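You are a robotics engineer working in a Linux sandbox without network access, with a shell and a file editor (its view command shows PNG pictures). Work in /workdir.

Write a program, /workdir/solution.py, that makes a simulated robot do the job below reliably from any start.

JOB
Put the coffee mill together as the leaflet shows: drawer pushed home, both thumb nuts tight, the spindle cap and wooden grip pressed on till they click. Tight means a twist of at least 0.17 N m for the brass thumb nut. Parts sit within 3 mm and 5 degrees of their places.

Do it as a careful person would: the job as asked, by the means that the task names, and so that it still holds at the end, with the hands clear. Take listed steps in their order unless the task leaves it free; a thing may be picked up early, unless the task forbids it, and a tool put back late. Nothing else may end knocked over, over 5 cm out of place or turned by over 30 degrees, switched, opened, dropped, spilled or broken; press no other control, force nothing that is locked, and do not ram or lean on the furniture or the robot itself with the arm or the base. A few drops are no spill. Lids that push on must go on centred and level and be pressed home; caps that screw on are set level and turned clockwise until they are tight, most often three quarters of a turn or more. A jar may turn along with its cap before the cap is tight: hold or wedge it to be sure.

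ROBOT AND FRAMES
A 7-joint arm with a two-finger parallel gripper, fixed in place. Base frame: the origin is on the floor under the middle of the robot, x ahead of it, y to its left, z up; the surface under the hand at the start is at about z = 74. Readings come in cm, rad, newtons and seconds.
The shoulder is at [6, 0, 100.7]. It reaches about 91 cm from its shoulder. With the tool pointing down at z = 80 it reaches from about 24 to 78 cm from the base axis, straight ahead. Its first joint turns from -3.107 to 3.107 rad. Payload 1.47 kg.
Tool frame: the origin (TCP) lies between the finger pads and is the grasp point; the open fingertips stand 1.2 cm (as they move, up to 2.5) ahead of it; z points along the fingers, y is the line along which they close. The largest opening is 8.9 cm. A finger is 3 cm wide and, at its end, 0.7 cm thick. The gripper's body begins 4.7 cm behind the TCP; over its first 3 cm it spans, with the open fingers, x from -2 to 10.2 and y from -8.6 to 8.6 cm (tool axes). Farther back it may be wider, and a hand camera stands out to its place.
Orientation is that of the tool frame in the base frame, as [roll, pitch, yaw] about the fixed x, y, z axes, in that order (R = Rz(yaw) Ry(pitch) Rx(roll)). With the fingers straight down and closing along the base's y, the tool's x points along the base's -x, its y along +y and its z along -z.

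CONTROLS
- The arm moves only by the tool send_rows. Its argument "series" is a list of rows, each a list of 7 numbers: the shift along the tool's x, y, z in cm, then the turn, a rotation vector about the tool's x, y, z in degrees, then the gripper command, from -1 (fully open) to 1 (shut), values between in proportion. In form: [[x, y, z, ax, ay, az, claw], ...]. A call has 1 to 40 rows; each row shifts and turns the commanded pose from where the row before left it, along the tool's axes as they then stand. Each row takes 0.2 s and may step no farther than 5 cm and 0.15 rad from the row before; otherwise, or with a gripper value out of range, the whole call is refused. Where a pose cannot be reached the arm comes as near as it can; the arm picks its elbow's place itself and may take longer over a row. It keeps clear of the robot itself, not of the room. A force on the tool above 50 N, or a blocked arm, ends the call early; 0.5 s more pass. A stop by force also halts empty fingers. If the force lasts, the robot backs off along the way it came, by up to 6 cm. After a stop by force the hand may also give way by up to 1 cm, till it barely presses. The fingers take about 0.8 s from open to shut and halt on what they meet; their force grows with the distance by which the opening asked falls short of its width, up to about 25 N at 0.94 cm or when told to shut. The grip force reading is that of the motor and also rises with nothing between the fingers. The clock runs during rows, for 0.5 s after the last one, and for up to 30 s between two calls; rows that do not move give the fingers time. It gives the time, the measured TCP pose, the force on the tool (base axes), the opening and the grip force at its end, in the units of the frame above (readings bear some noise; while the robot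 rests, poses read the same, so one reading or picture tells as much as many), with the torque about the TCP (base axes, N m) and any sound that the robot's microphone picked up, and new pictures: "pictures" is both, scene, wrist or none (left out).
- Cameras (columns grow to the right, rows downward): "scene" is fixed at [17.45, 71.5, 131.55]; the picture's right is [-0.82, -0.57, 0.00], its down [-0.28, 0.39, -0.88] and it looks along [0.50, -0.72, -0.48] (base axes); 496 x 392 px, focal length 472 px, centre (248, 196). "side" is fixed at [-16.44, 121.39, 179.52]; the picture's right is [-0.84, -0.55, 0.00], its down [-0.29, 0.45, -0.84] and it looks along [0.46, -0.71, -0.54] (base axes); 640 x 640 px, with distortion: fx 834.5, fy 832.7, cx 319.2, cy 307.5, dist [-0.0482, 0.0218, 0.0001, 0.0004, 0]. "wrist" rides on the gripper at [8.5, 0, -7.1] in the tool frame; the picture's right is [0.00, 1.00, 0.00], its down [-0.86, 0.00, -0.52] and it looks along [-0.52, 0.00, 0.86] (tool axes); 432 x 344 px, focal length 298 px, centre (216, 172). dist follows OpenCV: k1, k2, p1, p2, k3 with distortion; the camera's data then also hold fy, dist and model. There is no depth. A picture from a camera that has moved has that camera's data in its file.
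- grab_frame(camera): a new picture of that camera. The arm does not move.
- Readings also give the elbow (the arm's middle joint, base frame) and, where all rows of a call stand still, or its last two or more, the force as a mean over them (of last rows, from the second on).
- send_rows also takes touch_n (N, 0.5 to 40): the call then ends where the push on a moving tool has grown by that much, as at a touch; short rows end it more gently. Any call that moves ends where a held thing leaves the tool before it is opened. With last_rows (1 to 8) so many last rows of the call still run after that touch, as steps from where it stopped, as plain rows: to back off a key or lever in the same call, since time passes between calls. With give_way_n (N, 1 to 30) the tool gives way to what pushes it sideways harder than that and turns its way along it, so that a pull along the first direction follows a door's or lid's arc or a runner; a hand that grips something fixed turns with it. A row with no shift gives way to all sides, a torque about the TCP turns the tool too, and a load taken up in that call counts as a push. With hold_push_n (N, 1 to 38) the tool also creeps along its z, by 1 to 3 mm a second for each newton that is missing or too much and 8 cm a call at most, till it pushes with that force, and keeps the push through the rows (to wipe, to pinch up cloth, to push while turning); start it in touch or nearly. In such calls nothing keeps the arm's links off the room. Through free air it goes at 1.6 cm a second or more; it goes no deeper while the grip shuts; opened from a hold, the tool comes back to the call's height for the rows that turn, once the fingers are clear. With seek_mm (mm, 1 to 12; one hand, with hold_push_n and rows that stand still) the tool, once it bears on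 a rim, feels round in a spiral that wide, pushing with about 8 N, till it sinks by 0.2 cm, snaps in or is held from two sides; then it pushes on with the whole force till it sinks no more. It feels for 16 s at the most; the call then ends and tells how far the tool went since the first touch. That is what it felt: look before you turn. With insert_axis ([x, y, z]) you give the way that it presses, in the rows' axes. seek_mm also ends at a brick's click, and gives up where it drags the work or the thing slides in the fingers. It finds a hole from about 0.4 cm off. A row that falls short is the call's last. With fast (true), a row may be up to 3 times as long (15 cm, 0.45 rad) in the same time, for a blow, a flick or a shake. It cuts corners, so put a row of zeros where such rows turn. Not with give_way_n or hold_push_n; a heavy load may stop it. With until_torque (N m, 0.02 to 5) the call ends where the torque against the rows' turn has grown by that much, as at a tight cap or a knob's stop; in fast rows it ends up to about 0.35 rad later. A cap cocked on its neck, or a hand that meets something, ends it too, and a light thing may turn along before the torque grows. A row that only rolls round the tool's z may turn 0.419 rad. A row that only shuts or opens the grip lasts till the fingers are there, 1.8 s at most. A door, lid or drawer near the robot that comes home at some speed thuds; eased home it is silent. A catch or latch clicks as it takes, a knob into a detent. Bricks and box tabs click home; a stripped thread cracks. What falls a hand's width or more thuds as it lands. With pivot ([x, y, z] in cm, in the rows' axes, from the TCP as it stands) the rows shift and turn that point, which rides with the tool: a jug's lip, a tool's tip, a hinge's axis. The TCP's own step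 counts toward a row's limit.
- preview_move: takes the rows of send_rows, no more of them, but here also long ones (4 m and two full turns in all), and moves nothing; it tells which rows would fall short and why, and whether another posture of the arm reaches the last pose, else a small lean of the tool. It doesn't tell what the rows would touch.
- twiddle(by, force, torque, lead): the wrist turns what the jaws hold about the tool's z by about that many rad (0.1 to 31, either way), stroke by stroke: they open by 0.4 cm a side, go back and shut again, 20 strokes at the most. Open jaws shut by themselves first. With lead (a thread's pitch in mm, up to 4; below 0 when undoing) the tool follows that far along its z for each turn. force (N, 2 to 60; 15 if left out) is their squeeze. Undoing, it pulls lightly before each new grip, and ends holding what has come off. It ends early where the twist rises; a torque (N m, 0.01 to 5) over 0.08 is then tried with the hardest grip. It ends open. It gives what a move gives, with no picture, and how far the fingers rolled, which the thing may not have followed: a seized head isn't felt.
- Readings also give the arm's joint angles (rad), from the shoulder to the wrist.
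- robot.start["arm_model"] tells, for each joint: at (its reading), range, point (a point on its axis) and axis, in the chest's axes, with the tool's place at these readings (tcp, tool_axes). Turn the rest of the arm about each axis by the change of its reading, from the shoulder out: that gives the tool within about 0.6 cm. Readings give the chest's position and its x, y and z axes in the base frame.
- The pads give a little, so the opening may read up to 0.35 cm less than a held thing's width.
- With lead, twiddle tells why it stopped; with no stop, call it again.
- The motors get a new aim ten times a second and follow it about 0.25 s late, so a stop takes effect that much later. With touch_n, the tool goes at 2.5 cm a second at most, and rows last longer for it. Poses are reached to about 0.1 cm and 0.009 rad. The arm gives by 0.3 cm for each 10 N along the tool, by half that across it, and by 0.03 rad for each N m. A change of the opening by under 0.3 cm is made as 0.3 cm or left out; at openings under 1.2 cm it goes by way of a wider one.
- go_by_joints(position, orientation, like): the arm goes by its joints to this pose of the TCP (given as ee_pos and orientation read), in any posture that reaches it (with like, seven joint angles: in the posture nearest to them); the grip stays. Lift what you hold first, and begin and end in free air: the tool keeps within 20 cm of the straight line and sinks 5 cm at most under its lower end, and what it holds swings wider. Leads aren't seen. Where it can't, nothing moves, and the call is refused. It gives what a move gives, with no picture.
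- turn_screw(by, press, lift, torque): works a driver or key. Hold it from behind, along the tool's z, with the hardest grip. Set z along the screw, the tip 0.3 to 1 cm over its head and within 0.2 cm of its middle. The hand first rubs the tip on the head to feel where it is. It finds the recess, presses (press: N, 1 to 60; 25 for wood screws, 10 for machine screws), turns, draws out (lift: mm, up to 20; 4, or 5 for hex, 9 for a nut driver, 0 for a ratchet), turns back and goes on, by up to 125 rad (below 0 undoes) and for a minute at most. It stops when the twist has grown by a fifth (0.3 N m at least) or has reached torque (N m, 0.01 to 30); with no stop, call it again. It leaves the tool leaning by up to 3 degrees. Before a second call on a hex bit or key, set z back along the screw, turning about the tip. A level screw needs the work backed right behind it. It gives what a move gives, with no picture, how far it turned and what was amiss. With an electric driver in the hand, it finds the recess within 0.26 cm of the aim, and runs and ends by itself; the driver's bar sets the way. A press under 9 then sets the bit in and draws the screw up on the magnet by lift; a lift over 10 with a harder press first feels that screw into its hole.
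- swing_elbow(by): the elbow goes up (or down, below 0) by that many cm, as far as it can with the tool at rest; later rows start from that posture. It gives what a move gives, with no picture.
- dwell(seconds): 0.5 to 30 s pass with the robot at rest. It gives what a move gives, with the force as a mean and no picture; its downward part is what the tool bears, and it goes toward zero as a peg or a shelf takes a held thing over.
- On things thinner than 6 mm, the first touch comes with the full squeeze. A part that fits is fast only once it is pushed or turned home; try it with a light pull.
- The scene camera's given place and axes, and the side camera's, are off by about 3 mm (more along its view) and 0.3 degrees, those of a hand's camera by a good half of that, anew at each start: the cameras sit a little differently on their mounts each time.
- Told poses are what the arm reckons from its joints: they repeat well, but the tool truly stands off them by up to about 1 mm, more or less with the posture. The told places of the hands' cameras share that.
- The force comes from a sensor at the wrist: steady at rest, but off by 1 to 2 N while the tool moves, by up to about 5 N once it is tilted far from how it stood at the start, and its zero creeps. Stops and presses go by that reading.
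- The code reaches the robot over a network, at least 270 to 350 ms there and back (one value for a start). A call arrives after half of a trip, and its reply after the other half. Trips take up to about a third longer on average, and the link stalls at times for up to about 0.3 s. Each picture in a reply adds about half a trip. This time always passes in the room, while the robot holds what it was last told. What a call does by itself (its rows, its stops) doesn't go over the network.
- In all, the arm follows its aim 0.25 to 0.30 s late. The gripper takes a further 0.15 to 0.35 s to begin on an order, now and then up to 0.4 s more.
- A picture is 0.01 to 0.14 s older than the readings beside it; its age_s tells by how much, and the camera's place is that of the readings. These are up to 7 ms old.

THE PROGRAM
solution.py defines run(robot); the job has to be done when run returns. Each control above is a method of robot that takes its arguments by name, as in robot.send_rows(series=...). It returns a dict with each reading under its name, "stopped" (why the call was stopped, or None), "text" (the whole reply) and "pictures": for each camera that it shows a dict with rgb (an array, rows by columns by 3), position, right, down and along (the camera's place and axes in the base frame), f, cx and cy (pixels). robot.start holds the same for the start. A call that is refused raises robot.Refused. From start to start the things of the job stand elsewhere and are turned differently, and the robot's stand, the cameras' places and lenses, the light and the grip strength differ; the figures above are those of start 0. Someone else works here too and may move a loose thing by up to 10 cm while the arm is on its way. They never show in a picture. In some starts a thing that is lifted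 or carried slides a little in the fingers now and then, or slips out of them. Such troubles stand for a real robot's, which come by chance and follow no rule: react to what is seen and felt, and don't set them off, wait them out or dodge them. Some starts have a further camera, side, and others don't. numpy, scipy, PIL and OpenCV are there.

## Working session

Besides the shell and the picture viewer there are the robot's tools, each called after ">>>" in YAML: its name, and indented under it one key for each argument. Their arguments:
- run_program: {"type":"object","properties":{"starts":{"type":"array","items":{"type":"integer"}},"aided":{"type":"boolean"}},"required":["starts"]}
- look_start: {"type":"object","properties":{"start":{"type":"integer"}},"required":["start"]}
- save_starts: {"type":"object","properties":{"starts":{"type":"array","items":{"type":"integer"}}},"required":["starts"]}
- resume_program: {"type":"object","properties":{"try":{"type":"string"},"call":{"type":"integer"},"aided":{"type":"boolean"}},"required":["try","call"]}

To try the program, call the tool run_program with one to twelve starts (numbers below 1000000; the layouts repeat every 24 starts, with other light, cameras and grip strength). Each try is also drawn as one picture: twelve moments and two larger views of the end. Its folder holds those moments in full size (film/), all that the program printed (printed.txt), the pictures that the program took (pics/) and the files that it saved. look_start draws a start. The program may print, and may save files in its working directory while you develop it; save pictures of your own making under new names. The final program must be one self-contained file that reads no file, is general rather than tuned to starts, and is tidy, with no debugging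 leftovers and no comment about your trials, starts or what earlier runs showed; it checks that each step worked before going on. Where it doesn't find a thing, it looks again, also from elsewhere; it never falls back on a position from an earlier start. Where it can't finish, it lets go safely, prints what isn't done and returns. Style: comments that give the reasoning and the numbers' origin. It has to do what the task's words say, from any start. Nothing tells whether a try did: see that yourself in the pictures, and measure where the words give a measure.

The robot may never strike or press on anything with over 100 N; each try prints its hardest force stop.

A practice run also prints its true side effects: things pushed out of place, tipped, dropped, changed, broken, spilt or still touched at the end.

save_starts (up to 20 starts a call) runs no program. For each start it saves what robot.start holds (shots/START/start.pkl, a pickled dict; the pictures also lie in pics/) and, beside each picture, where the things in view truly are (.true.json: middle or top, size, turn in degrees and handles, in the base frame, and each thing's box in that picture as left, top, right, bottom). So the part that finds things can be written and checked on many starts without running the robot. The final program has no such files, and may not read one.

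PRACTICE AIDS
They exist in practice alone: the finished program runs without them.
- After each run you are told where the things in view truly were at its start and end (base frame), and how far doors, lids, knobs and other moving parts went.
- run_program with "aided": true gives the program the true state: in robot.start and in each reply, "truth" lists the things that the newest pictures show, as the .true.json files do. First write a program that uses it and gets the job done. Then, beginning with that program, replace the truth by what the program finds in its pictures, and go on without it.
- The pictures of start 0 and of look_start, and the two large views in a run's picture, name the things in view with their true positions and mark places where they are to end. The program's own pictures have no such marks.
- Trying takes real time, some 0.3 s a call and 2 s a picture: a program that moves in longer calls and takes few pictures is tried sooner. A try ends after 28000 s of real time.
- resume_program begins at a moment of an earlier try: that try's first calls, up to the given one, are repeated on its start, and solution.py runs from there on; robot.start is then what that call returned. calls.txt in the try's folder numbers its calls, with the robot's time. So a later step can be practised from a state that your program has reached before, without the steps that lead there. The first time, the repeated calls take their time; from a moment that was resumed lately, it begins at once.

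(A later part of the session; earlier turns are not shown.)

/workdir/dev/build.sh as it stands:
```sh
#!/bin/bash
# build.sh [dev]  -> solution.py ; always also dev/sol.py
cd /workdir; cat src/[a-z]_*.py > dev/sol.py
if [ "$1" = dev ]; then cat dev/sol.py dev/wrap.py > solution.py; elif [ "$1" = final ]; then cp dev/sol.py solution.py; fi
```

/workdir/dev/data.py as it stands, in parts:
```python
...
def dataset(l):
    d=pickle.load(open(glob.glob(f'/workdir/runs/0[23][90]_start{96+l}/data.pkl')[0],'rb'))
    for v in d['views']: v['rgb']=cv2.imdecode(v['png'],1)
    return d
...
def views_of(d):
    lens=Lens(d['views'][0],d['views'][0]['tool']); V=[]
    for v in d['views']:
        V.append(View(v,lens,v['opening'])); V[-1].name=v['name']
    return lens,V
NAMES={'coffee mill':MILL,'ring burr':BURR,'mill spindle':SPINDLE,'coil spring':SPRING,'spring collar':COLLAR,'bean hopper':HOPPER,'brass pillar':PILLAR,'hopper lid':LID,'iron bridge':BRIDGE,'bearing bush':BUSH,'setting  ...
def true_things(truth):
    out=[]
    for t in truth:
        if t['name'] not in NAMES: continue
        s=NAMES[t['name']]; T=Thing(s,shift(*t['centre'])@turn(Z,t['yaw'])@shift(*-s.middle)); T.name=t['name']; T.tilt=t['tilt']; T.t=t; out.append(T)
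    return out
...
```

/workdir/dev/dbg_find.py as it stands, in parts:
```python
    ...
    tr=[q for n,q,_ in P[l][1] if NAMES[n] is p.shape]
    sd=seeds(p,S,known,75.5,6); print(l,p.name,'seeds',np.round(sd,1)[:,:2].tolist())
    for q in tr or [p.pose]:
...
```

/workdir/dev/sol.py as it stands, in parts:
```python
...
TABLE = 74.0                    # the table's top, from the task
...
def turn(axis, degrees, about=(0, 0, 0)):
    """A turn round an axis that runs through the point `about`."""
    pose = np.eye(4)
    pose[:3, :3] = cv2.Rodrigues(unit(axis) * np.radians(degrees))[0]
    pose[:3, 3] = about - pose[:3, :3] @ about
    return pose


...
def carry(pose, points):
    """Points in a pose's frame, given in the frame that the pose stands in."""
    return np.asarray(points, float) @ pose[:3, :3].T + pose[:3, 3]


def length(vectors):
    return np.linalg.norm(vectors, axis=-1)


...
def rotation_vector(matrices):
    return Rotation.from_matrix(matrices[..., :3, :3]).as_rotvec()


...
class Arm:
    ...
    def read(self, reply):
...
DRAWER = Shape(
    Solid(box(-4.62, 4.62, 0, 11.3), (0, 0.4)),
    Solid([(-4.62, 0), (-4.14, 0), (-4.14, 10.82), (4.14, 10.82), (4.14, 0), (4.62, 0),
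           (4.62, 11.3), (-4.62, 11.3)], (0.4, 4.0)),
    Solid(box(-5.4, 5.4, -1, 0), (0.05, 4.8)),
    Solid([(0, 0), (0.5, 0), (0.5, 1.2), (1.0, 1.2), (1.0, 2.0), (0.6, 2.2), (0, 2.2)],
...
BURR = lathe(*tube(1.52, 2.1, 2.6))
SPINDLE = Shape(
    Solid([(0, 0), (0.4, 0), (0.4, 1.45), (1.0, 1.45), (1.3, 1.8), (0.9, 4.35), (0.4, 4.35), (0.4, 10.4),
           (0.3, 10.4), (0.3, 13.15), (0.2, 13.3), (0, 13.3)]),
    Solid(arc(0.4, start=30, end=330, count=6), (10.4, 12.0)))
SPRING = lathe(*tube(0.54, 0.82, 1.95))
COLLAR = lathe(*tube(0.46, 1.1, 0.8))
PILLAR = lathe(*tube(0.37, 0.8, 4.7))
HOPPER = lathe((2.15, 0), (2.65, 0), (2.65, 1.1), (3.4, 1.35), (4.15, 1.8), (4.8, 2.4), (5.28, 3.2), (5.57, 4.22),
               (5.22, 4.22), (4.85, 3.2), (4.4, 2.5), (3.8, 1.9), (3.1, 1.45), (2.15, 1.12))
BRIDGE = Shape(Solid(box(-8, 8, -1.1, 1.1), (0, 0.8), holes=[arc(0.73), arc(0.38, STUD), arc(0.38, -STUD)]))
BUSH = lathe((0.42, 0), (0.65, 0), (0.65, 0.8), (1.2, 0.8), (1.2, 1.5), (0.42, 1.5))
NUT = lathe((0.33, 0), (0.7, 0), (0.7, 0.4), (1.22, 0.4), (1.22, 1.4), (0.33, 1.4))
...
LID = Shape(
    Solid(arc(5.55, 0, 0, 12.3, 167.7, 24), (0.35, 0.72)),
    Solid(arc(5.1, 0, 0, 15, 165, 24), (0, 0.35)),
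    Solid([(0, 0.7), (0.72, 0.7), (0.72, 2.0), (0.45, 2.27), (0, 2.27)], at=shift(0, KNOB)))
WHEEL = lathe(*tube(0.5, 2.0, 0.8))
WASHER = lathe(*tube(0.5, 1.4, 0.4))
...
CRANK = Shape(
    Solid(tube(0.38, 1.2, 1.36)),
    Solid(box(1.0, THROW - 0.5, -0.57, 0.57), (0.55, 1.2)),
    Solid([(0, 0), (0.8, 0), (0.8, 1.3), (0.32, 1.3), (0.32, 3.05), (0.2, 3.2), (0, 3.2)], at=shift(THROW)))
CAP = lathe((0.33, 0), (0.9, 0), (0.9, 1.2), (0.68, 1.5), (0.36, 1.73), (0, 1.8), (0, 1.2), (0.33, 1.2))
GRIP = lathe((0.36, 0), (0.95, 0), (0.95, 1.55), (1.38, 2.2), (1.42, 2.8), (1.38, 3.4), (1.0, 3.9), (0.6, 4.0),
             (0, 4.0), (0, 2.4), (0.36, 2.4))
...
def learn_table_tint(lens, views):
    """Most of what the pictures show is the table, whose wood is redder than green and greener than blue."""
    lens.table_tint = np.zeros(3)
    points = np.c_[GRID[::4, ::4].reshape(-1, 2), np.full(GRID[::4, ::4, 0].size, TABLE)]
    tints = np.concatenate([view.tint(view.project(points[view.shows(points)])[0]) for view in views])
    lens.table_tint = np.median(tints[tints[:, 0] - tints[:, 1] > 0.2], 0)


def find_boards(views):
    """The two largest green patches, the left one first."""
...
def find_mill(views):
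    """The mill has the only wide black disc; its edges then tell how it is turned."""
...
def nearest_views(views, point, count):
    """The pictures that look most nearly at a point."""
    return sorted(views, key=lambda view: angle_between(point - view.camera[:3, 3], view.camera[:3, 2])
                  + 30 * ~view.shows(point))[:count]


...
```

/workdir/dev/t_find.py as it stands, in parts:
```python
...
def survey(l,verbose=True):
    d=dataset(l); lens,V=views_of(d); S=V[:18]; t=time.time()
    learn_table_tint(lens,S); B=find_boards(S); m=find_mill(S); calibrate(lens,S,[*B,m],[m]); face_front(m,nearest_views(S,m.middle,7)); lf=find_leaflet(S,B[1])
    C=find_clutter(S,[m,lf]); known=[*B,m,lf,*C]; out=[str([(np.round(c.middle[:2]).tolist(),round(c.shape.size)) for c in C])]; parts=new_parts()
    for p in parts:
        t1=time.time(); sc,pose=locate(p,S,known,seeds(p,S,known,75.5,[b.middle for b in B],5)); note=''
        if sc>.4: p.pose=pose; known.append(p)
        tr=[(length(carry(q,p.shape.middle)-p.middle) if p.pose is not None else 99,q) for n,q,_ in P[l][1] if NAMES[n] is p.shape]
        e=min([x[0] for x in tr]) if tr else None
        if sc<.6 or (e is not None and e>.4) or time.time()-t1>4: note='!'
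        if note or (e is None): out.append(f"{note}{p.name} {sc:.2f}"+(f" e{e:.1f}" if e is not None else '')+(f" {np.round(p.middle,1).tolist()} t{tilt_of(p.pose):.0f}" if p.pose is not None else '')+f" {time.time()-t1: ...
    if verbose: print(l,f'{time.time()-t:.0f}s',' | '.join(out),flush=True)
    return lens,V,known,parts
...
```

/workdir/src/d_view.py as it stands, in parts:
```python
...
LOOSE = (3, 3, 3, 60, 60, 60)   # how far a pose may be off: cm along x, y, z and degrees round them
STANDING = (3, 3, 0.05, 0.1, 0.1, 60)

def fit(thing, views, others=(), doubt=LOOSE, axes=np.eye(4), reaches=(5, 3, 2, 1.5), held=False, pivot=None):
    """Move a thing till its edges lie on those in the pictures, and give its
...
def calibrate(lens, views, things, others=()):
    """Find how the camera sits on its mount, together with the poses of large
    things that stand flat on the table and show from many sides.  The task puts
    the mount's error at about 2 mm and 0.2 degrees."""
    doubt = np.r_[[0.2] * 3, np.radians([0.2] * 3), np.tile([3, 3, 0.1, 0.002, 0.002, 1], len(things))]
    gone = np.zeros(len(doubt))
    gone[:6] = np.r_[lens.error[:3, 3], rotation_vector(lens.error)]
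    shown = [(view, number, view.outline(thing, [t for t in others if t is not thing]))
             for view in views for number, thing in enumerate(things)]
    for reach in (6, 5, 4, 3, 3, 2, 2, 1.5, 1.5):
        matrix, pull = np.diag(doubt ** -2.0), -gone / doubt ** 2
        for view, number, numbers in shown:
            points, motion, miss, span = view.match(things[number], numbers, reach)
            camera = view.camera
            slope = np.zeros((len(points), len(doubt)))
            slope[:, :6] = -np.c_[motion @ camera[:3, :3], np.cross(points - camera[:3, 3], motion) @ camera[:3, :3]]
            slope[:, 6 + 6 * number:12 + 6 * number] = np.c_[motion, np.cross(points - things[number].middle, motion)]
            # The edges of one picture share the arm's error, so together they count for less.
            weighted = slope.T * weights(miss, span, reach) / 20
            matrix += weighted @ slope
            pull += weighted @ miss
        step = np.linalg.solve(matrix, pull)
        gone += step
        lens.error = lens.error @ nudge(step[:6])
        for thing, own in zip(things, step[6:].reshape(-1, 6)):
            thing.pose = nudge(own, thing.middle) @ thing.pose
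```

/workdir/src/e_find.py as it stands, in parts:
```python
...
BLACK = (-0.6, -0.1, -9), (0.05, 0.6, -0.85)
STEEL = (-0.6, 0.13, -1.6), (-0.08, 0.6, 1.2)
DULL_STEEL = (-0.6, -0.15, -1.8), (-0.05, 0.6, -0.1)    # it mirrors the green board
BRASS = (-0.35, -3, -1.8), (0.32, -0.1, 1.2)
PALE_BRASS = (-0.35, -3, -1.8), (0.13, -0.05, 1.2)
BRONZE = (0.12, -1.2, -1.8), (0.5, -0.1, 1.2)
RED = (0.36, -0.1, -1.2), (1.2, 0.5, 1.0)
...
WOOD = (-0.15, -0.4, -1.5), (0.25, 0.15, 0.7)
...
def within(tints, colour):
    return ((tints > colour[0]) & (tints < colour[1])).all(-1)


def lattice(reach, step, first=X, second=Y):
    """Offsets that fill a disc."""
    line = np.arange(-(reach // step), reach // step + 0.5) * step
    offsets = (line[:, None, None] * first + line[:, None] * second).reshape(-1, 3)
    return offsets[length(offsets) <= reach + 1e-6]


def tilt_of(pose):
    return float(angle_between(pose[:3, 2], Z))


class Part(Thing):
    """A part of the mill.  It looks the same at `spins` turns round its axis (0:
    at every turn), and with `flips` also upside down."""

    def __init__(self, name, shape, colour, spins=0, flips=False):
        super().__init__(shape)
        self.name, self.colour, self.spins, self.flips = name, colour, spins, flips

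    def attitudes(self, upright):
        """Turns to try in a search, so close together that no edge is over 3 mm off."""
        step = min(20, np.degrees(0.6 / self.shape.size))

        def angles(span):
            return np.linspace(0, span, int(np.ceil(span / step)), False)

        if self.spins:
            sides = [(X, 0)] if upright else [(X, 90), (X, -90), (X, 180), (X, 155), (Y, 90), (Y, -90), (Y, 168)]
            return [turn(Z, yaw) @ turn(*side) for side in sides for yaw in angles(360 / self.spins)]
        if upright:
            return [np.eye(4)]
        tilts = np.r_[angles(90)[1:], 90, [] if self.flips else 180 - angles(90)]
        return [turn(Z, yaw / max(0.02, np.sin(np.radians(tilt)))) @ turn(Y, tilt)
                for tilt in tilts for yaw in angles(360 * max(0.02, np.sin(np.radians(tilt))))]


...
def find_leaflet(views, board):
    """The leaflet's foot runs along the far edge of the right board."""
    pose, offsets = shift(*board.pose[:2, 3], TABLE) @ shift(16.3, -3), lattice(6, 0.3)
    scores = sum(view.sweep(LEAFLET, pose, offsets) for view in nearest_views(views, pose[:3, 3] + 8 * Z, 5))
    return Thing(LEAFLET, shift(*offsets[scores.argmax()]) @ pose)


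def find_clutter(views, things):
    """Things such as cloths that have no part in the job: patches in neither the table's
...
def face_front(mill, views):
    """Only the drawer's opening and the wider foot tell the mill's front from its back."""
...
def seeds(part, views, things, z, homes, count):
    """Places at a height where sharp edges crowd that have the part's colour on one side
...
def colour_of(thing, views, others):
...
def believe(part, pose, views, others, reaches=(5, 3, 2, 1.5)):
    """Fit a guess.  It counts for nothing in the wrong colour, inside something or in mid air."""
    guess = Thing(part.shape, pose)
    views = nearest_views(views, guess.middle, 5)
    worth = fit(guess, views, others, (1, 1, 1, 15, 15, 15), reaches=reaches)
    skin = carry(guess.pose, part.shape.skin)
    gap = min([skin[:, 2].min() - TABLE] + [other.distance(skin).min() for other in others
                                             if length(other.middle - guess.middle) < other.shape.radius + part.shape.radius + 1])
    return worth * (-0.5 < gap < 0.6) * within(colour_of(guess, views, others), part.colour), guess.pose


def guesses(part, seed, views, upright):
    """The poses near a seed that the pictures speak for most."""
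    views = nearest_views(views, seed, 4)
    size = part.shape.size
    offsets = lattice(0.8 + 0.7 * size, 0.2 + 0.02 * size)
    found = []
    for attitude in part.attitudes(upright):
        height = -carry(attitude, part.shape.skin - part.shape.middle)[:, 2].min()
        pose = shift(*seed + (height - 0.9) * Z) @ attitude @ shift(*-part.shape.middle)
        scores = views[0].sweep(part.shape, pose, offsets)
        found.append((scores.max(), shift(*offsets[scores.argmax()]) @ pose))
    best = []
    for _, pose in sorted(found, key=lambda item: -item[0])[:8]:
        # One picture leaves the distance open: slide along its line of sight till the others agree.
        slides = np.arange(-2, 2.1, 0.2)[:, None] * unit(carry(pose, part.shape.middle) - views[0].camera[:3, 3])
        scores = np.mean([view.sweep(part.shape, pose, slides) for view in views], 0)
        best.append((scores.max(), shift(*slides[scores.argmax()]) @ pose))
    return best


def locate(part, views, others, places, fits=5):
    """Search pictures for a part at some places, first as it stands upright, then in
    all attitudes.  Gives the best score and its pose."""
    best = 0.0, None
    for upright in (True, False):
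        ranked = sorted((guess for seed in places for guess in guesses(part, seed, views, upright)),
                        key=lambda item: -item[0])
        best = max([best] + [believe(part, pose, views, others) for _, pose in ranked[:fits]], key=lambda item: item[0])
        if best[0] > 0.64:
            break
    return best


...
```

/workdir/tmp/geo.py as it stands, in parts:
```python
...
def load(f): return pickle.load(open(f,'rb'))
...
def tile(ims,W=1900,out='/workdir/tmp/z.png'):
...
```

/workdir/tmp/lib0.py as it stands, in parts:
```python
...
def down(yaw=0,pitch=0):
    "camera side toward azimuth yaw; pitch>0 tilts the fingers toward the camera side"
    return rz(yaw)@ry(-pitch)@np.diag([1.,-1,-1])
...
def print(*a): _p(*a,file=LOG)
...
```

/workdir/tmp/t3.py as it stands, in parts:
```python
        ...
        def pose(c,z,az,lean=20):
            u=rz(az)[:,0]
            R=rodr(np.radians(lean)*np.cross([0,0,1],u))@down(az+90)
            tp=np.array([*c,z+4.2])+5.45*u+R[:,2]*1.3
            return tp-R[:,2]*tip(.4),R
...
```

```bash
cd /workdir; python - <<'E'
s=open('/workdir/src/d_view.py').read()
s=s.replace("STANDING = (3, 3, 0.05, 0.1, 0.1, 60)","STANDING = (3, 3, 0.001, 0.001, 0.001, 60)")
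s=s.replace("np.tile([3, 3, 0.1, 0.002, 0.002, 1], len(things))","np.tile([3, 3, 0.001, 1e-5, 1e-5, 1], len(things))")
open('/workdir/src/d_view.py','w').write(s)
E
cd dev; bash build.sh; export OMP_NUM_THREADS=1 OPENBLAS_NUM_THREADS=1; cat > /tmp/c.py <<'E'
import sys,time; sys.path.insert(0,'/workdir/dev')
from data import *
P=pickle.load(open('/workdir/dev/poses.pkl','rb'))
six=lambda e: np.r_[e[:3,3],np.degrees(rotation_vector(e))]
for l in map(int,sys.argv[1:]):
    d=dataset(l); lens,V=views_of(d); S=V[:18]
    learn_table_tint(lens,S); B=find_boards(S); m=find_mill(S); calibrate(lens,S,[*B,m],[m]); a=six(lens.error); calibrate(lens,S,[*B,m],[m]); a2=six(lens.error)
    def errs():
        E=[]; TT=true_things(d['truth'])
        for T in TT:
            if T.tilt<1 and T.shape in (BURR,COLLAR,WHEEL,WASHER,PILLAR,BUSH,LID,HOPPER):
                t0=T.middle; fit(T,nearest_views(V,T.middle,5),[m],(1,1,1,.1,.1,15)); E.append(T.middle-t0)
        return np.median(E,0)
    e1=errs()
    calibrate(lens,V[:23],[*B,m],[m]); calibrate(lens,V[:23],[*B,m],[m]); b=six(lens.error)
    print(l,a,a2,e1,'|',b,errs(),flush=True)
E
(python /tmp/c.py 0 1 9 10 11 > /tmp/o1 2>&1 & python /tmp/c.py 13 15 20 21 23 > /tmp/o2 2>&1; wait); cat /tmp/o1 /tmp/o2
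```

```text
0 [-0.21 -0.03 -0.37 -0.12  0.07 -0.03] [-0.21 -0.03 -0.37 -0.12  0.07 -0.03] [0.05 0.04 0.06] | [-0.12  0.   -0.35 -0.05  0.08  0.03] [ 0.05 -0.04  0.06]
1 [-0.2  -0.03  0.11  0.33 -0.18  0.14] [-0.21 -0.03  0.11  0.33 -0.19  0.14] [ 0.03  0.16 -0.05] | [-0.17 -0.03  0.13  0.21 -0.17  0.17] [-0.02  0.11  0.02]
9 [ 0.03  0.05 -0.22 -0.08 -0.01 -0.05] [ 0.02  0.05 -0.21 -0.09 -0.01 -0.05] [-0.01  0.05  0.01] | [ 0.04  0.05 -0.21 -0.16  0.04 -0.  ] [-0.04 -0.01  0.01]
10 [-0.12 -0.1  -0.25  0.01 -0.09  0.09] [-0.12 -0.09 -0.25  0.01 -0.09  0.09] [0.04 0.05 0.02] | [-0.14 -0.02 -0.19 -0.   -0.1   0.06] [-0.05  0.05  0.02]
11 [ 0.04 -0.08 -0.25 -0.14  0.18 -0.01] [ 0.04 -0.08 -0.25 -0.14  0.18 -0.01] [0.02 0.09 0.  ] | [ 0.11 -0.01 -0.18 -0.21  0.09 -0.01] [-0.08  0.06  0.02]
13 [ 0.04 -0.27 -0.44  0.04  0.11 -0.06] [ 0.04 -0.27 -0.44  0.03  0.11 -0.06] [ 0.05 -0.16 -0.03] | [-0.08 -0.16 -0.37 -0.02  0.09 -0.14] [-0.1  -0.05  0.01]
15 [-0.14  0.04 -0.28  0.03 -0.1   0.01] [-0.14  0.04 -0.29  0.04 -0.1   0.01] [ 0.04  0.11 -0.03] | [-0.14  0.15 -0.24  0.04 -0.09  0.02] [-0.05  0.08 -0.01]
20 [ 0.1   0.14 -0.46  0.16 -0.06 -0.24] [ 0.1   0.14 -0.46  0.16 -0.06 -0.23] [-0.07  0.03  0.02] | [ 0.12  0.19 -0.42  0.06 -0.05 -0.22] [-0.12 -0.02  0.  ]
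21 [-0.06  0.06 -0.37  0.2   0.19  0.1 ] [-0.08  0.06 -0.37  0.2   0.2   0.1 ] [-0.04 -0.05  0.06] | [-0.17  0.09 -0.34  0.07  0.22  0.09] [-0.13  0.01  0.07]
23 [-0.07 -0.02 -0.41  0.11  0.07 -0.11] [-0.06 -0.02 -0.41  0.11  0.06 -0.11] [-0.06  0.08  0.06] | [ 0.02 -0.   -0.39  0.08 -0.03 -0.09] [-0.07  0.05  0.06]
```

```bash
cd /workdir/dev; export OMP_NUM_THREADS=1 OPENBLAS_NUM_THREADS=1; sed -i 's/if note or (e is None): out/if note: out/; s/; out=\[str(.*$/; out=[]; parts=new_parts()/' t_find.py; (python t_find.py $(seq 0 11) > /tmp/o1 2>&1 & python t_find.py $(seq 12 23) > /tmp/o2 2>&1; wait); cat /tmp/o1 /tmp/o2
```

```text
0 20s !hopper 0.80 e0.1 [80.6, 31.8, 76.6] t10 5s | !drawer 0.59 e0.2 [73.3, -54.9, 76.9] t2 3s | !spindle 0.63 e0.1 [74.6, 5.6, 81.5] t0 6s
1 11s !hopper 0.82 e0.2 [71.5, 41.2, 76.7] t12 5s
2 6s 
3 7s 
4 13s !spindle 0.50 e0.4 [69.9, 0.6, 81.4] t9 6s
5 7s !pillar 0.60 e0.6 [65.7, 10.2, 75.0] t87 1s
6 11s !hopper 0.79 e0.2 [81.6, 19.2, 76.5] t9 5s
7 19s !crank 0.64 e1.6 [59.2, -28.3, 74.8] t175 2s | !spindle 0.63 e0.1 [69.6, 5.6, 81.5] t0 7s
8 7s 
9 7s 
10 13s !hopper 0.77 e0.1 [80.6, 21.1, 76.6] t12 6s | !pillar 0.00 e99.0 1s | !nut 0.78 e6.6 [52.5, 33.3, 75.4] t5 0s
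11 8s !bush 0.52 e0.7 [47.0, 32.1, 74.3] t10 1s | !grip 0.43 [74.2, -53.7, 75.9] t153 1s
12 7s 
13 13s !spindle 0.50 e0.3 [69.7, 10.5, 81.5] t4 6s
14 11s !hopper 0.78 e0.1 [77.0, 25.1, 76.8] t15 5s | !grip 0.54 [42.3, -46.9, 75.2] t74 1s
15 13s !burr 0.00 e99.0 1s | !spindle 0.53 e0.6 [74.5, 20.7, 80.9] t1 6s
16 7s !burr 0.00 e99.0 1s
17 6s 
18 7s 
19 6s 
20 11s !hopper 0.65 e0.3 [77.4, 46.3, 76.3] t11 5s
21 15s !hopper 0.68 e0.1 [81.1, 32.4, 76.6] t10 5s | !drawer 0.57 e0.3 [69.7, -45.4, 77.0] t177 3s
22 10s !drawer 0.60 e2.7 [64.2, -50.8, 76.8] t5 4s
23 13s !hopper 0.76 e0.2 [71.2, 46.4, 76.6] t11 5s | !nut 0.43 [64.6, -27.7, 74.9] t172 1s | !cap 0.55 [58.4, 46.1, 75.5] t92 1s
```

```bash
cd /workdir/dev; export OMP_NUM_THREADS=1 OPENBLAS_NUM_THREADS=1; sed -i 's/seeds(p,S,known,75.5,6)/seeds(p,S,known,75.5,[b.middle for b in fixed[:2]],6)/' dbg_find.py; python dbg_find.py 7:2 10:13 11:17 15:8 16:8 21:3 22:3 23:16 23:18 14:17
```

```text
7 crank seeds [[59.0, -29.5], [62.5, 22.0], [69.5, 5.5], [56.0, 7.5], [62.0, 36.5], [36.5, 52.5]]
  true [ 59.1  -28.18  76.48] 0.61 [-0.21  0.19 -1.75] 0.611328783260076 [0.72, 0.64, 0.64, 0.42, 0.46]
10 pillar seeds [[58.5, -34.5], [57.0, 20.0], [52.5, -44.0], [52.5, 33.0], [54.0, 39.5], [74.5, 39.0]]
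  true [74.11 38.9  76.39] 0.86 [ 0.23 -0.91 -0.93] 0.8598190838721255 [0.68, 0.7, 0.4, 0.25, 0.25]
  true [69.57 16.67 77.15] 0.85 [ 0.03 -0.78 -0.59] 0.8530317459117747 [0.75, 0.76, 0.68, 0.69, 0.25]
11 grip seeds [[74.5, -53.5], [46.5, 33.0], [61.5, 3.5], [61.0, -19.0], [46.0, 17.5], [35.5, -41.0]]
  true [ 74.26 -53.66  75.88] 0.44 [ 0.02 -0.1  -0.09] 0.4380051301117013 [0.57, 0.48, 0.33, 0.25, 0.25]
15 burr seeds [[68.0, 24.5], [73.5, 32.0], [86.5, 27.0], [74.0, 21.5], [53.0, 79.5], [44.0, 79.5]]
  true [84.77 26.84 75.73] 0.56 [-0.25  0.06 -0.78] 0.0 [0.61, 0.65, 0.25, 0.25, 0.25]
16 burr seeds [[63.0, 24.5], [81.5, 34.5], [70.5, 20.5], [69.5, 15.0], [49.0, 79.5], [96.5, 24.0]]
  true [80.24 33.97 75.86] 0.91 [-0.18  0.03 -0.88] 0.0 [0.86, 0.84, 0.5, 0.25, 0.25]
21 drawer seeds [[67.5, -26.5], [74.5, -41.5], [72.5, -50.5], [56.0, -39.0], [67.5, 43.5], [46.5, 34.0]]
  true [ 69.83 -45.29  77.25] 0.73 [ 0.09 -0.13 -0.65] 0.7348849381969629 [0.75, 0.78, 0.32, 0.29, 0.25]
22 drawer seeds [[66.5, -27.0], [67.0, -53.5], [54.0, -36.0], [47.0, 36.0], [57.5, 36.5], [65.0, 42.0]]
  true [ 61.91 -49.27  76.97] 0.77 [ 0.11 -0.24 -0.83] 0.7724387767931983 [0.82, 0.55, 0.41, 0.25, 0.3]
23 nut seeds [[58.5, 46.0], [64.0, -27.5], [54.0, -32.5], [71.0, -42.5], [62.5, -43.0], [76.0, -36.5]]
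  true [ 64.59 -27.7   74.93] 0.43 [-0.12 -0.63 -0.63] 0.43023871107283845 [0.51, 0.57, 0.58, 0.54, 0.25]
23 cap seeds [[58.5, 46.0], [63.0, -42.5], [71.0, -42.5], [67.5, -42.0], [79.0, -36.5], [73.0, -38.0]]
  true [58.45 46.11 75.47] 0.55 [ 0.05 -0.78 -0.44] 0.0 [0.52, 0.45, 0.57, 0.25, 0.24]
14 grip seeds [[42.5, -46.5], [46.5, 22.0], [46.0, 6.5], [45.0, 15.5], [52.5, -28.5], [38.0, 6.0]]
  true [ 42.27 -46.96  75.3 ] 0.51 [ 0.03 -0.1  -0.  ] 0.5100101336960955 [0.51, 0.59, 0.34, 0.25, 0.25]
```

View /workdir/tmp/z.png

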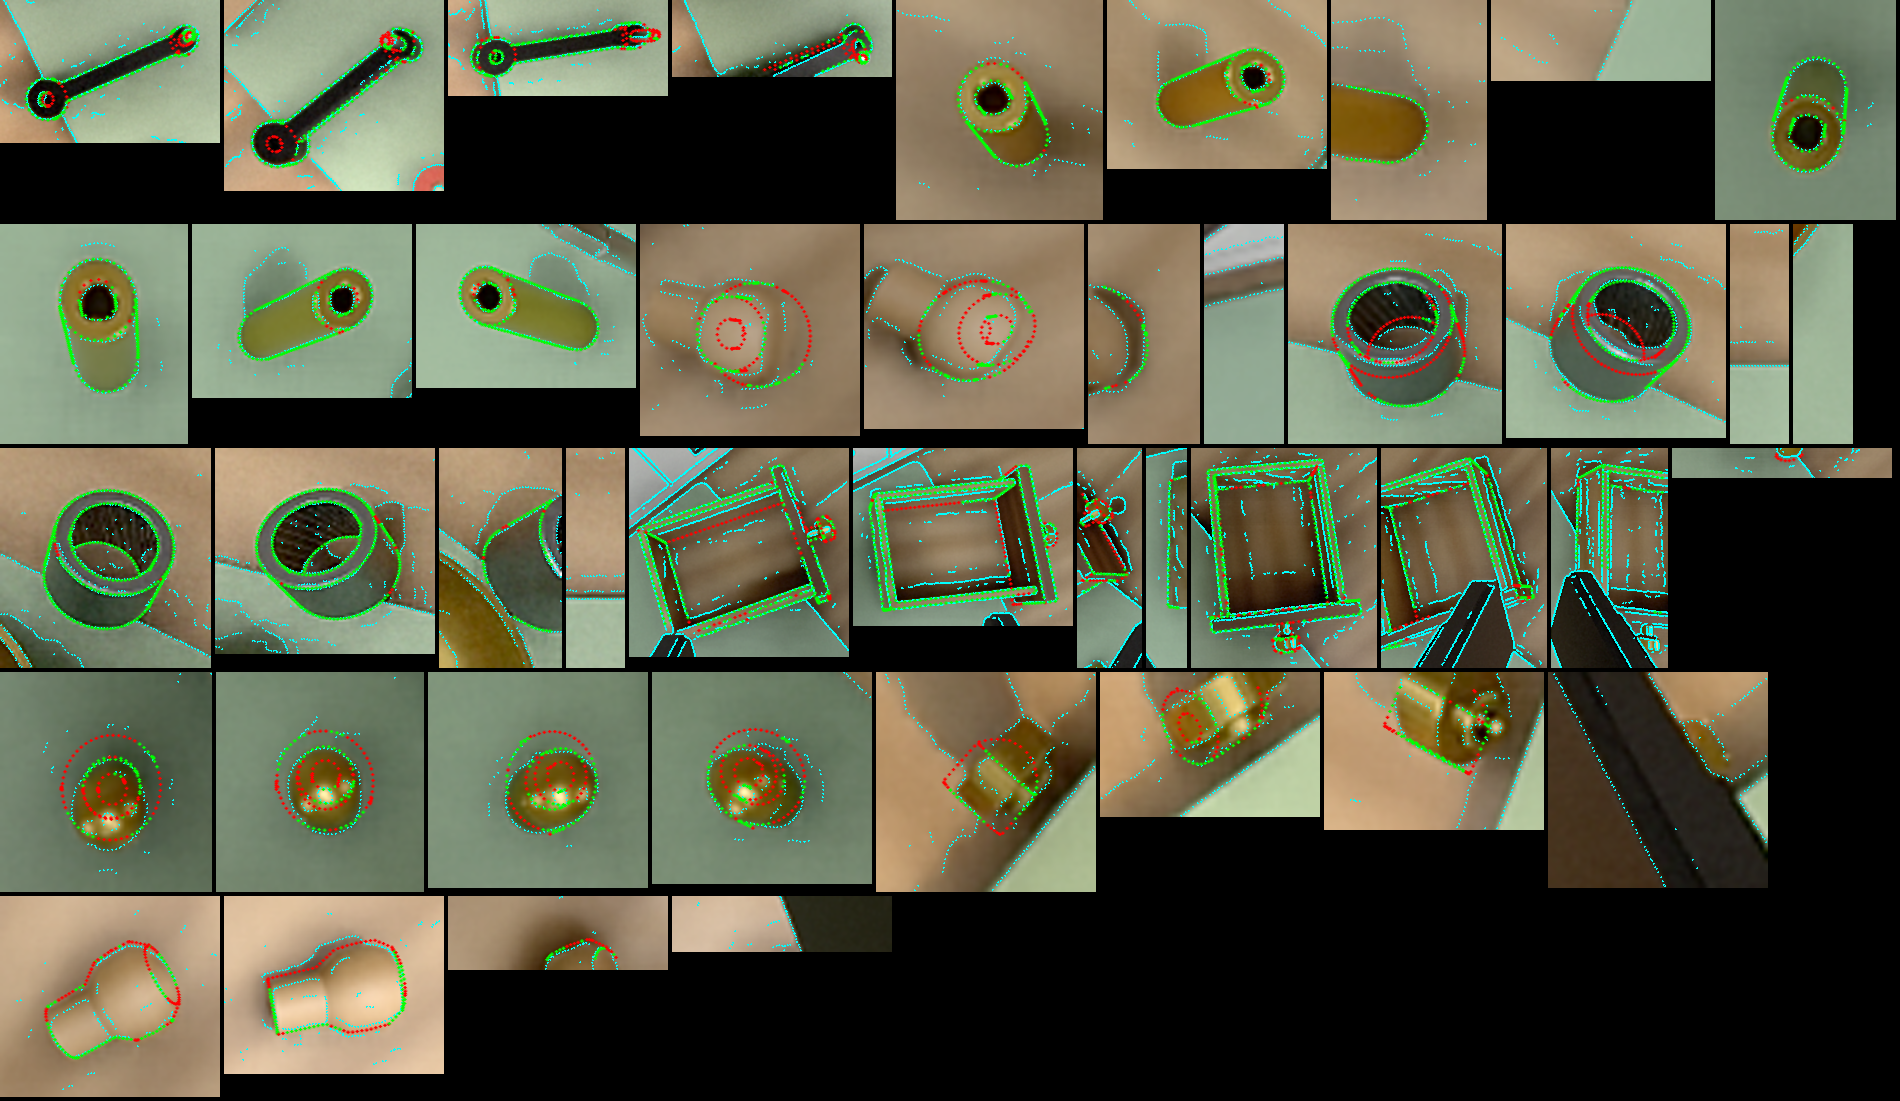

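```bash
cd /workdir; python - <<'E'
s=open('/workdir/src/e_find.py').read()
s=s.replace('''    """A part of the mill.  It looks the same at `spins` turns round its axis (0:
    at every turn), and with `flips` also upside down."""

    def __init__(self, name, shape, colour, spins=0, flips=False):
        super().__init__(shape)
        self.name, self.colour, self.spins, self.flips = name, colour, spins, flips
''','''    """A part of the mill.  It looks the same at `spins` turns round its axis (0:
    at every turn), and with `flips` also upside down.  Fallen over, it leans by `lies`."""

    def __init__(self, name, shape, colour, spins=0, flips=False, lies=90):
        super().__init__(shape)
        self.name, self.colour, self.spins, self.flips, self.lies = name, colour, spins, flips, lies

    def likelihood(self, pose):
        """Most parts stand upright, or nearly so on a board's edge; few lean oddly."""
        tilt = min(tilt_of(pose), 180 - tilt_of(pose)) if self.flips else tilt_of(pose)
        return 1.0 if tilt < 20 else 0.95 if abs(tilt - self.lies) < 15 else 0.85
''')
s=s.replace('''    return worth * (-0.5 < gap < 0.6) * within(colour_of(guess, views, others), part.colour), guess.pose''',
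'''    possible = -0.5 < gap < 0.6 and within(colour_of(guess, views, others), part.colour)
    return possible * worth * part.likelihood(guess.pose), guess.pose''')
s=s.replace("offsets = lattice(0.8 + 0.7 * size, 0.2 + 0.02 * size)","offsets = lattice(0.7 + 0.9 * size, 0.2 + 0.025 * size)")
s=s.replace("        best.append((scores.max(), shift","        best.append((scores.max() * part.likelihood(pose), shift")
i=s.index('def locate'); 
s=s[:i]+'''def locate(part, views, others, places, upright, fits=5):
    """Search pictures for a part at some places, upright or in all other attitudes.
    Gives the best score and its pose."""
    ranked = sorted((guess for seed in places for guess in guesses(part, seed, views, upright)), key=lambda item: -item[0])
    return max([(0.0, None)] + [believe(part, pose, views, others) for _, pose in ranked[:fits]], key=lambda item: item[0])


SURE, FAIR = 0.64, 0.42         # true fits score 0.6 to 0.9; a wrong shape on a real thing gets up to 0.55


def find_parts(parts, views, things, homes, levels=(TABLE + 1.5,)):
    """Give each of these parts its pose, if the pictures show it.  The clear cases
    are settled first, so that a doubtful one can't take the place of another part."""
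    things, hopes = list(things), {}
    for upright in (True, False):
        for part in (part for part in parts if part.pose is None):
            places = [seed for z in levels for seed in seeds(part, views, things, z, homes, 8 if upright else 5)]
            hopes[part] = max(hopes.get(part, (0.0, None)), locate(part, views, things, places, upright), key=lambda item: item[0])
            if hopes[part][0] > SURE - 0.1 * (part.shape.size > 4):     # a long outline seldom fits by chance
                part.worth, part.pose = believe(part, hopes[part][1], views, things)
                if part.worth > FAIR:
                    things.append(part)
                else:
                    part.pose, hopes[part] = None, (0.0, None)
    for part in sorted((part for part in parts if part.pose is None and hopes[part][0] > FAIR), key=lambda part: -hopes[part][0]):
        part.worth, pose = believe(part, hopes[part][1], views, things)
        if part.worth > FAIR:
            part.pose = pose
            things.append(part)


def new_parts():
    """The mill's parts; large and plain ones come first, since what is found is left out of later searches."""
    return [Part("hopper", HOPPER, BRASS, lies=45), Part("bridge", BRIDGE, BLACK, 2, True), Part("crank", CRANK, BLACK, 1),
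            Part("lid", LID, WOOD, 1), Part("lid", LID, WOOD, 1), Part("drawer", DRAWER, WOOD, 1),
            Part("washer", WASHER, RED, flips=True), Part("wheel", WHEEL, STEEL, flips=True),
            Part("burr", BURR, DULL_STEEL, flips=True), Part("spindle", SPINDLE, DULL_STEEL, lies=85),
            Part("collar", COLLAR, STEEL, flips=True), Part("spring", SPRING, STEEL, flips=True),
            Part("pillar", PILLAR, BRASS, flips=True), Part("pillar", PILLAR, BRASS, flips=True),
            Part("bush", BUSH, BRONZE, lies=55), Part("nut", NUT, PALE_BRASS), Part("nut", NUT, PALE_BRASS),
            Part("cap", CAP, BRASS), Part("grip", GRIP, WOOD, lies=82)]
'''
s=s.replace('''        if upright:
            return [np.eye(4)]
        tilts''','''        if upright:             # a wide part may stand with one side on a board's edge
            return [np.eye(4)] + [turn(Z, yaw) @ turn(Y, 11) for yaw in range(0, 360, 30) if 1.9 < self.shape.bounds[1, 0]]
        tilts''')
s=s.replace("DULL_STEEL = (-0.6, -0.15, -1.8), (-0.05, 0.6, -0.1)    # it mirrors the green board","DULL_STEEL = (-0.6, -0.15, -1.8), (-0.05, 0.6, -0.05)   # it mirrors the board or the table")
open('/workdir/src/e_find.py','w').write(s)
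E
cd dev; bash build.sh;  cat > /workdir/dev/t_find.py <<'E'
import sys,time; sys.path.insert(0,'/workdir/dev')
from data import *
P=pickle.load(open('/workdir/dev/poses.pkl','rb'))
def survey(l,verbose=True):
    d=dataset(l); lens,V=views_of(d); S=V[:18]; t=time.time()
    learn_table_tint(lens,S); B=find_boards(S); m=find_mill(S); calibrate(lens,S,[*B,m],[m]); face_front(m,nearest_views(S,m.middle,7)); lf=find_leaflet(S,B[1])
    C=find_clutter(S,[m,lf]); known=[*B,m,lf,*C]; out=[]; parts=new_parts()
    find_parts(parts,S,known,[b.middle for b in B])
    for p in parts:
        if p.pose is None: out.append(f'!!{p.name} missing'); continue
        tr=[length(carry(q,p.shape.middle)-p.middle) for n,q,_ in P[l][1] if NAMES[n] is p.shape]
        e=min(tr) if tr else 0
        if p.worth<.58 or e>.4 or (tilt_of(p.pose)>20 and p.name!='grip'): out.append(f"{p.name} {p.worth:.2f} e{e:.1f} {np.round(p.middle,1).tolist()} t{tilt_of(p.pose):.0f}")
    if verbose: print(l,f'{time.time()-t:.0f}s',' | '.join(out),flush=True)
    return lens,V,known,parts
if __name__=='__main__':
    for l in map(int,sys.argv[1:]):
        lens,V,known,parts=survey(l)
        pickle.dump((lens.error,lens.table_tint,[t.pose for t in known[:4]],[p.pose for p in parts]),open(f'/workdir/tmp/world{l}.pkl','wb'))
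E
export OMP_NUM_THREADS=1 OPENBLAS_NUM_THREADS=1;(python t_find.py $(seq 0 11) > /tmp/o1 2>&1 & python t_find.py $(seq 12 23) > /tmp/o2 2>&1; wait); cat /tmp/o1 /tmp/o2
```

```text
0 11s spindle 0.57 e0.8 [74.5, 5.7, 80.7] t1
1 15s drawer 0.49 e0.7 [68.9, -42.3, 76.6] t3 | !!nut missing | cap 0.49 e0.0 [60.7, -43.5, 74.9] t24
2 20s spindle 0.51 e0.5 [74.4, 10.0, 81.4] t1
3 11s nut 0.71 e0.0 [55.9, 35.3, 75.0] t43
4 21s pillar 0.77 e0.1 [61.9, 28.2, 74.8] t89
5 12s pillar 0.55 e0.6 [65.7, 10.2, 75.0] t87 | cap 0.63 e0.0 [46.8, -28.2, 74.9] t85
6 11s 
7 14s drawer 0.45 e0.3 [70.1, -51.1, 77.5] t178
8 10s 
9 9s 
10 9s nut 0.78 e6.6 [52.5, 33.3, 75.4] t6
11 12s lid 0.48 e1.0 [65.6, -26.0, 74.9] t174 | !!bush missing | !!grip missing
12 11s nut 0.66 e0.0 [57.6, 25.4, 74.9] t40
13 20s spindle 0.51 e0.3 [69.6, 10.5, 81.6] t5
14 10s grip 0.48 e0.0 [42.3, -47.0, 75.3] t72
15 10s spindle 0.54 e0.6 [74.5, 20.7, 80.9] t0
16 11s cap 0.75 e0.0 [47.3, -19.0, 74.9] t91
17 9s 
18 10s 
19 10s 
20 10s 
21 11s !!burr missing
22 10s drawer 0.60 e2.7 [64.2, -50.8, 76.8] t5
23 9s lid 0.77 e0.4 [73.6, -15.1, 76.4] t10 | nut 0.68 e0.0 [58.7, 46.0, 75.1] t89
```

```bash
cd /workdir/dev; export OMP_NUM_THREADS=1 OPENBLAS_NUM_THREADS=1; python dbg_find.py 1:5 7:5 22:5 11:4 11:14 21:8 1:17 2:9 13:9 23:3 5:13
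```

```text
1 drawer seeds [[65.0, -38.5], [72.5, -47.0], [62.0, 10.0], [59.0, 44.0], [70.5, 10.0], [52.5, 45.0]]
  true [ 68.79 -42.78  77.07] 0.78 [ 0.1  -0.21 -0.74] 0.784659843003393 [0.6, 0.71, 0.34, 0.27, 0.25]
7 drawer seeds [[68.0, -49.0], [55.5, 34.0], [51.0, -21.0], [46.5, 9.0], [61.0, -20.5], [35.5, -35.5]]
  true [ 70.11 -51.16  77.38] 0.64 [ 0.13 -0.19 -0.42] 0.637001651321579 [0.59, 0.62, 0.42, 0.25, 0.25]
22 drawer seeds [[67.0, -53.5], [54.0, -36.0], [47.0, 36.0], [57.5, 36.5], [65.0, 42.0], [35.0, -27.5]]
  true [ 61.91 -49.27  76.97] 0.77 [ 0.11 -0.24 -0.83] 0.7724387767931983 [0.82, 0.55, 0.41, 0.25, 0.3]
11 lid seeds [[60.5, -39.5], [74.5, -53.0], [63.0, 38.5], [46.5, 34.0], [61.0, 5.0], [75.5, 19.0]]
  true [ 75.1  -26.17  76.01] 0.81 [ 0.02 -0.06 -0.03] 0.8100436937453109 [0.72, 0.64, 0.25, 0.25, 0.36]
  true [ 65.59 -26.04  76.06] 0.79 [ 0.01 -0.05  0.05] 0.7940854024210563 [0.68, 0.77, 0.73, 0.72, 0.39]
11 bush seeds [[47.0, 32.5], [76.5, -51.5], [73.0, -54.0], [56.0, 29.0], [74.5, -52.0], [49.0, 59.5]]
  true [47.01 32.34 74.73] 0.52 [ 0.43 -0.74 -0.97] 0.518104822201035 [0.55, 0.55, 0.64, 0.43, 0.25]
21 burr seeds [[69.5, 10.5], [69.5, 17.5], [63.5, 14.5], [56.5, -40.0], [63.0, 20.0], [77.5, 19.5]]
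  true [67.68 43.39 75.46] 0.82 [-0.15  0.26 -0.5 ] 0.8163560988784024 [0.89, 0.84, 0.3, 0.25, 0.25]
1 cap seeds [[58.0, -36.5], [60.5, -43.5], [59.5, -38.5], [51.5, 45.0], [75.5, -12.0], [75.0, -48.5]]
  true [ 60.65 -43.51  75.21] 0.6 [ 0.17 -1.16 -1.04] 0.5070039290688249 [0.63, 0.63, 0.25, 0.25, 0.36]
2 spindle seeds [[74.0, 10.5], [68.0, 22.5], [59.5, -33.5], [58.5, 20.0], [59.5, 31.5], [72.5, -29.0]]
  true [74.57 10.53 81.48] 0.76 [-0.33  0.07 -0.46] 0.7625910781561698 [0.73, 0.26, 0.26, 0.29, 0.25]
13 spindle seeds [[70.0, 10.5], [62.5, 25.5], [53.5, 18.0], [50.5, -43.0], [64.0, -30.0], [54.0, -24.0]]
  true [69.56 10.32 81.48] 0.73 [-0.33  0.08 -0.56] 0.7256019030021303 [0.69, 0.59, 0.66, 0.35, 0.4]
23 lid seeds [[61.0, -34.5], [64.0, -13.5], [73.0, -15.0], [57.0, 47.0], [36.5, -17.5], [82.0, 34.5]]
  true [ 73.69 -15.05  75.96] 0.77 [-0.01 -0.07 -0.16] 0.7715049310177519 [0.66, 0.72, 0.68, 0.34, 0.58]
  true [ 63.98 -13.43  76.02] 0.81 [-0.01 -0.01 -0.07] 0.8127392197526525 [0.66, 0.79, 0.73, 0.41, 0.28]
5 pillar seeds [[56.5, 34.0], [65.0, 10.0], [50.0, 38.5], [54.5, 45.5], [46.5, -28.5], [47.0, -35.0]]
  true [66.66 44.41 76.41] 0.84 [ 0.12 -0.55 -0.74] 0.8407276396754705 [0.73, 0.73, 0.3, 0.25, 0.25]
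  true [65.2 10.1 74.5] 0.32 [ 0.1  -0.86 -0.7 ] 0.0 [0.55, 0.57, 0.26, 0.15, 0.25]
```

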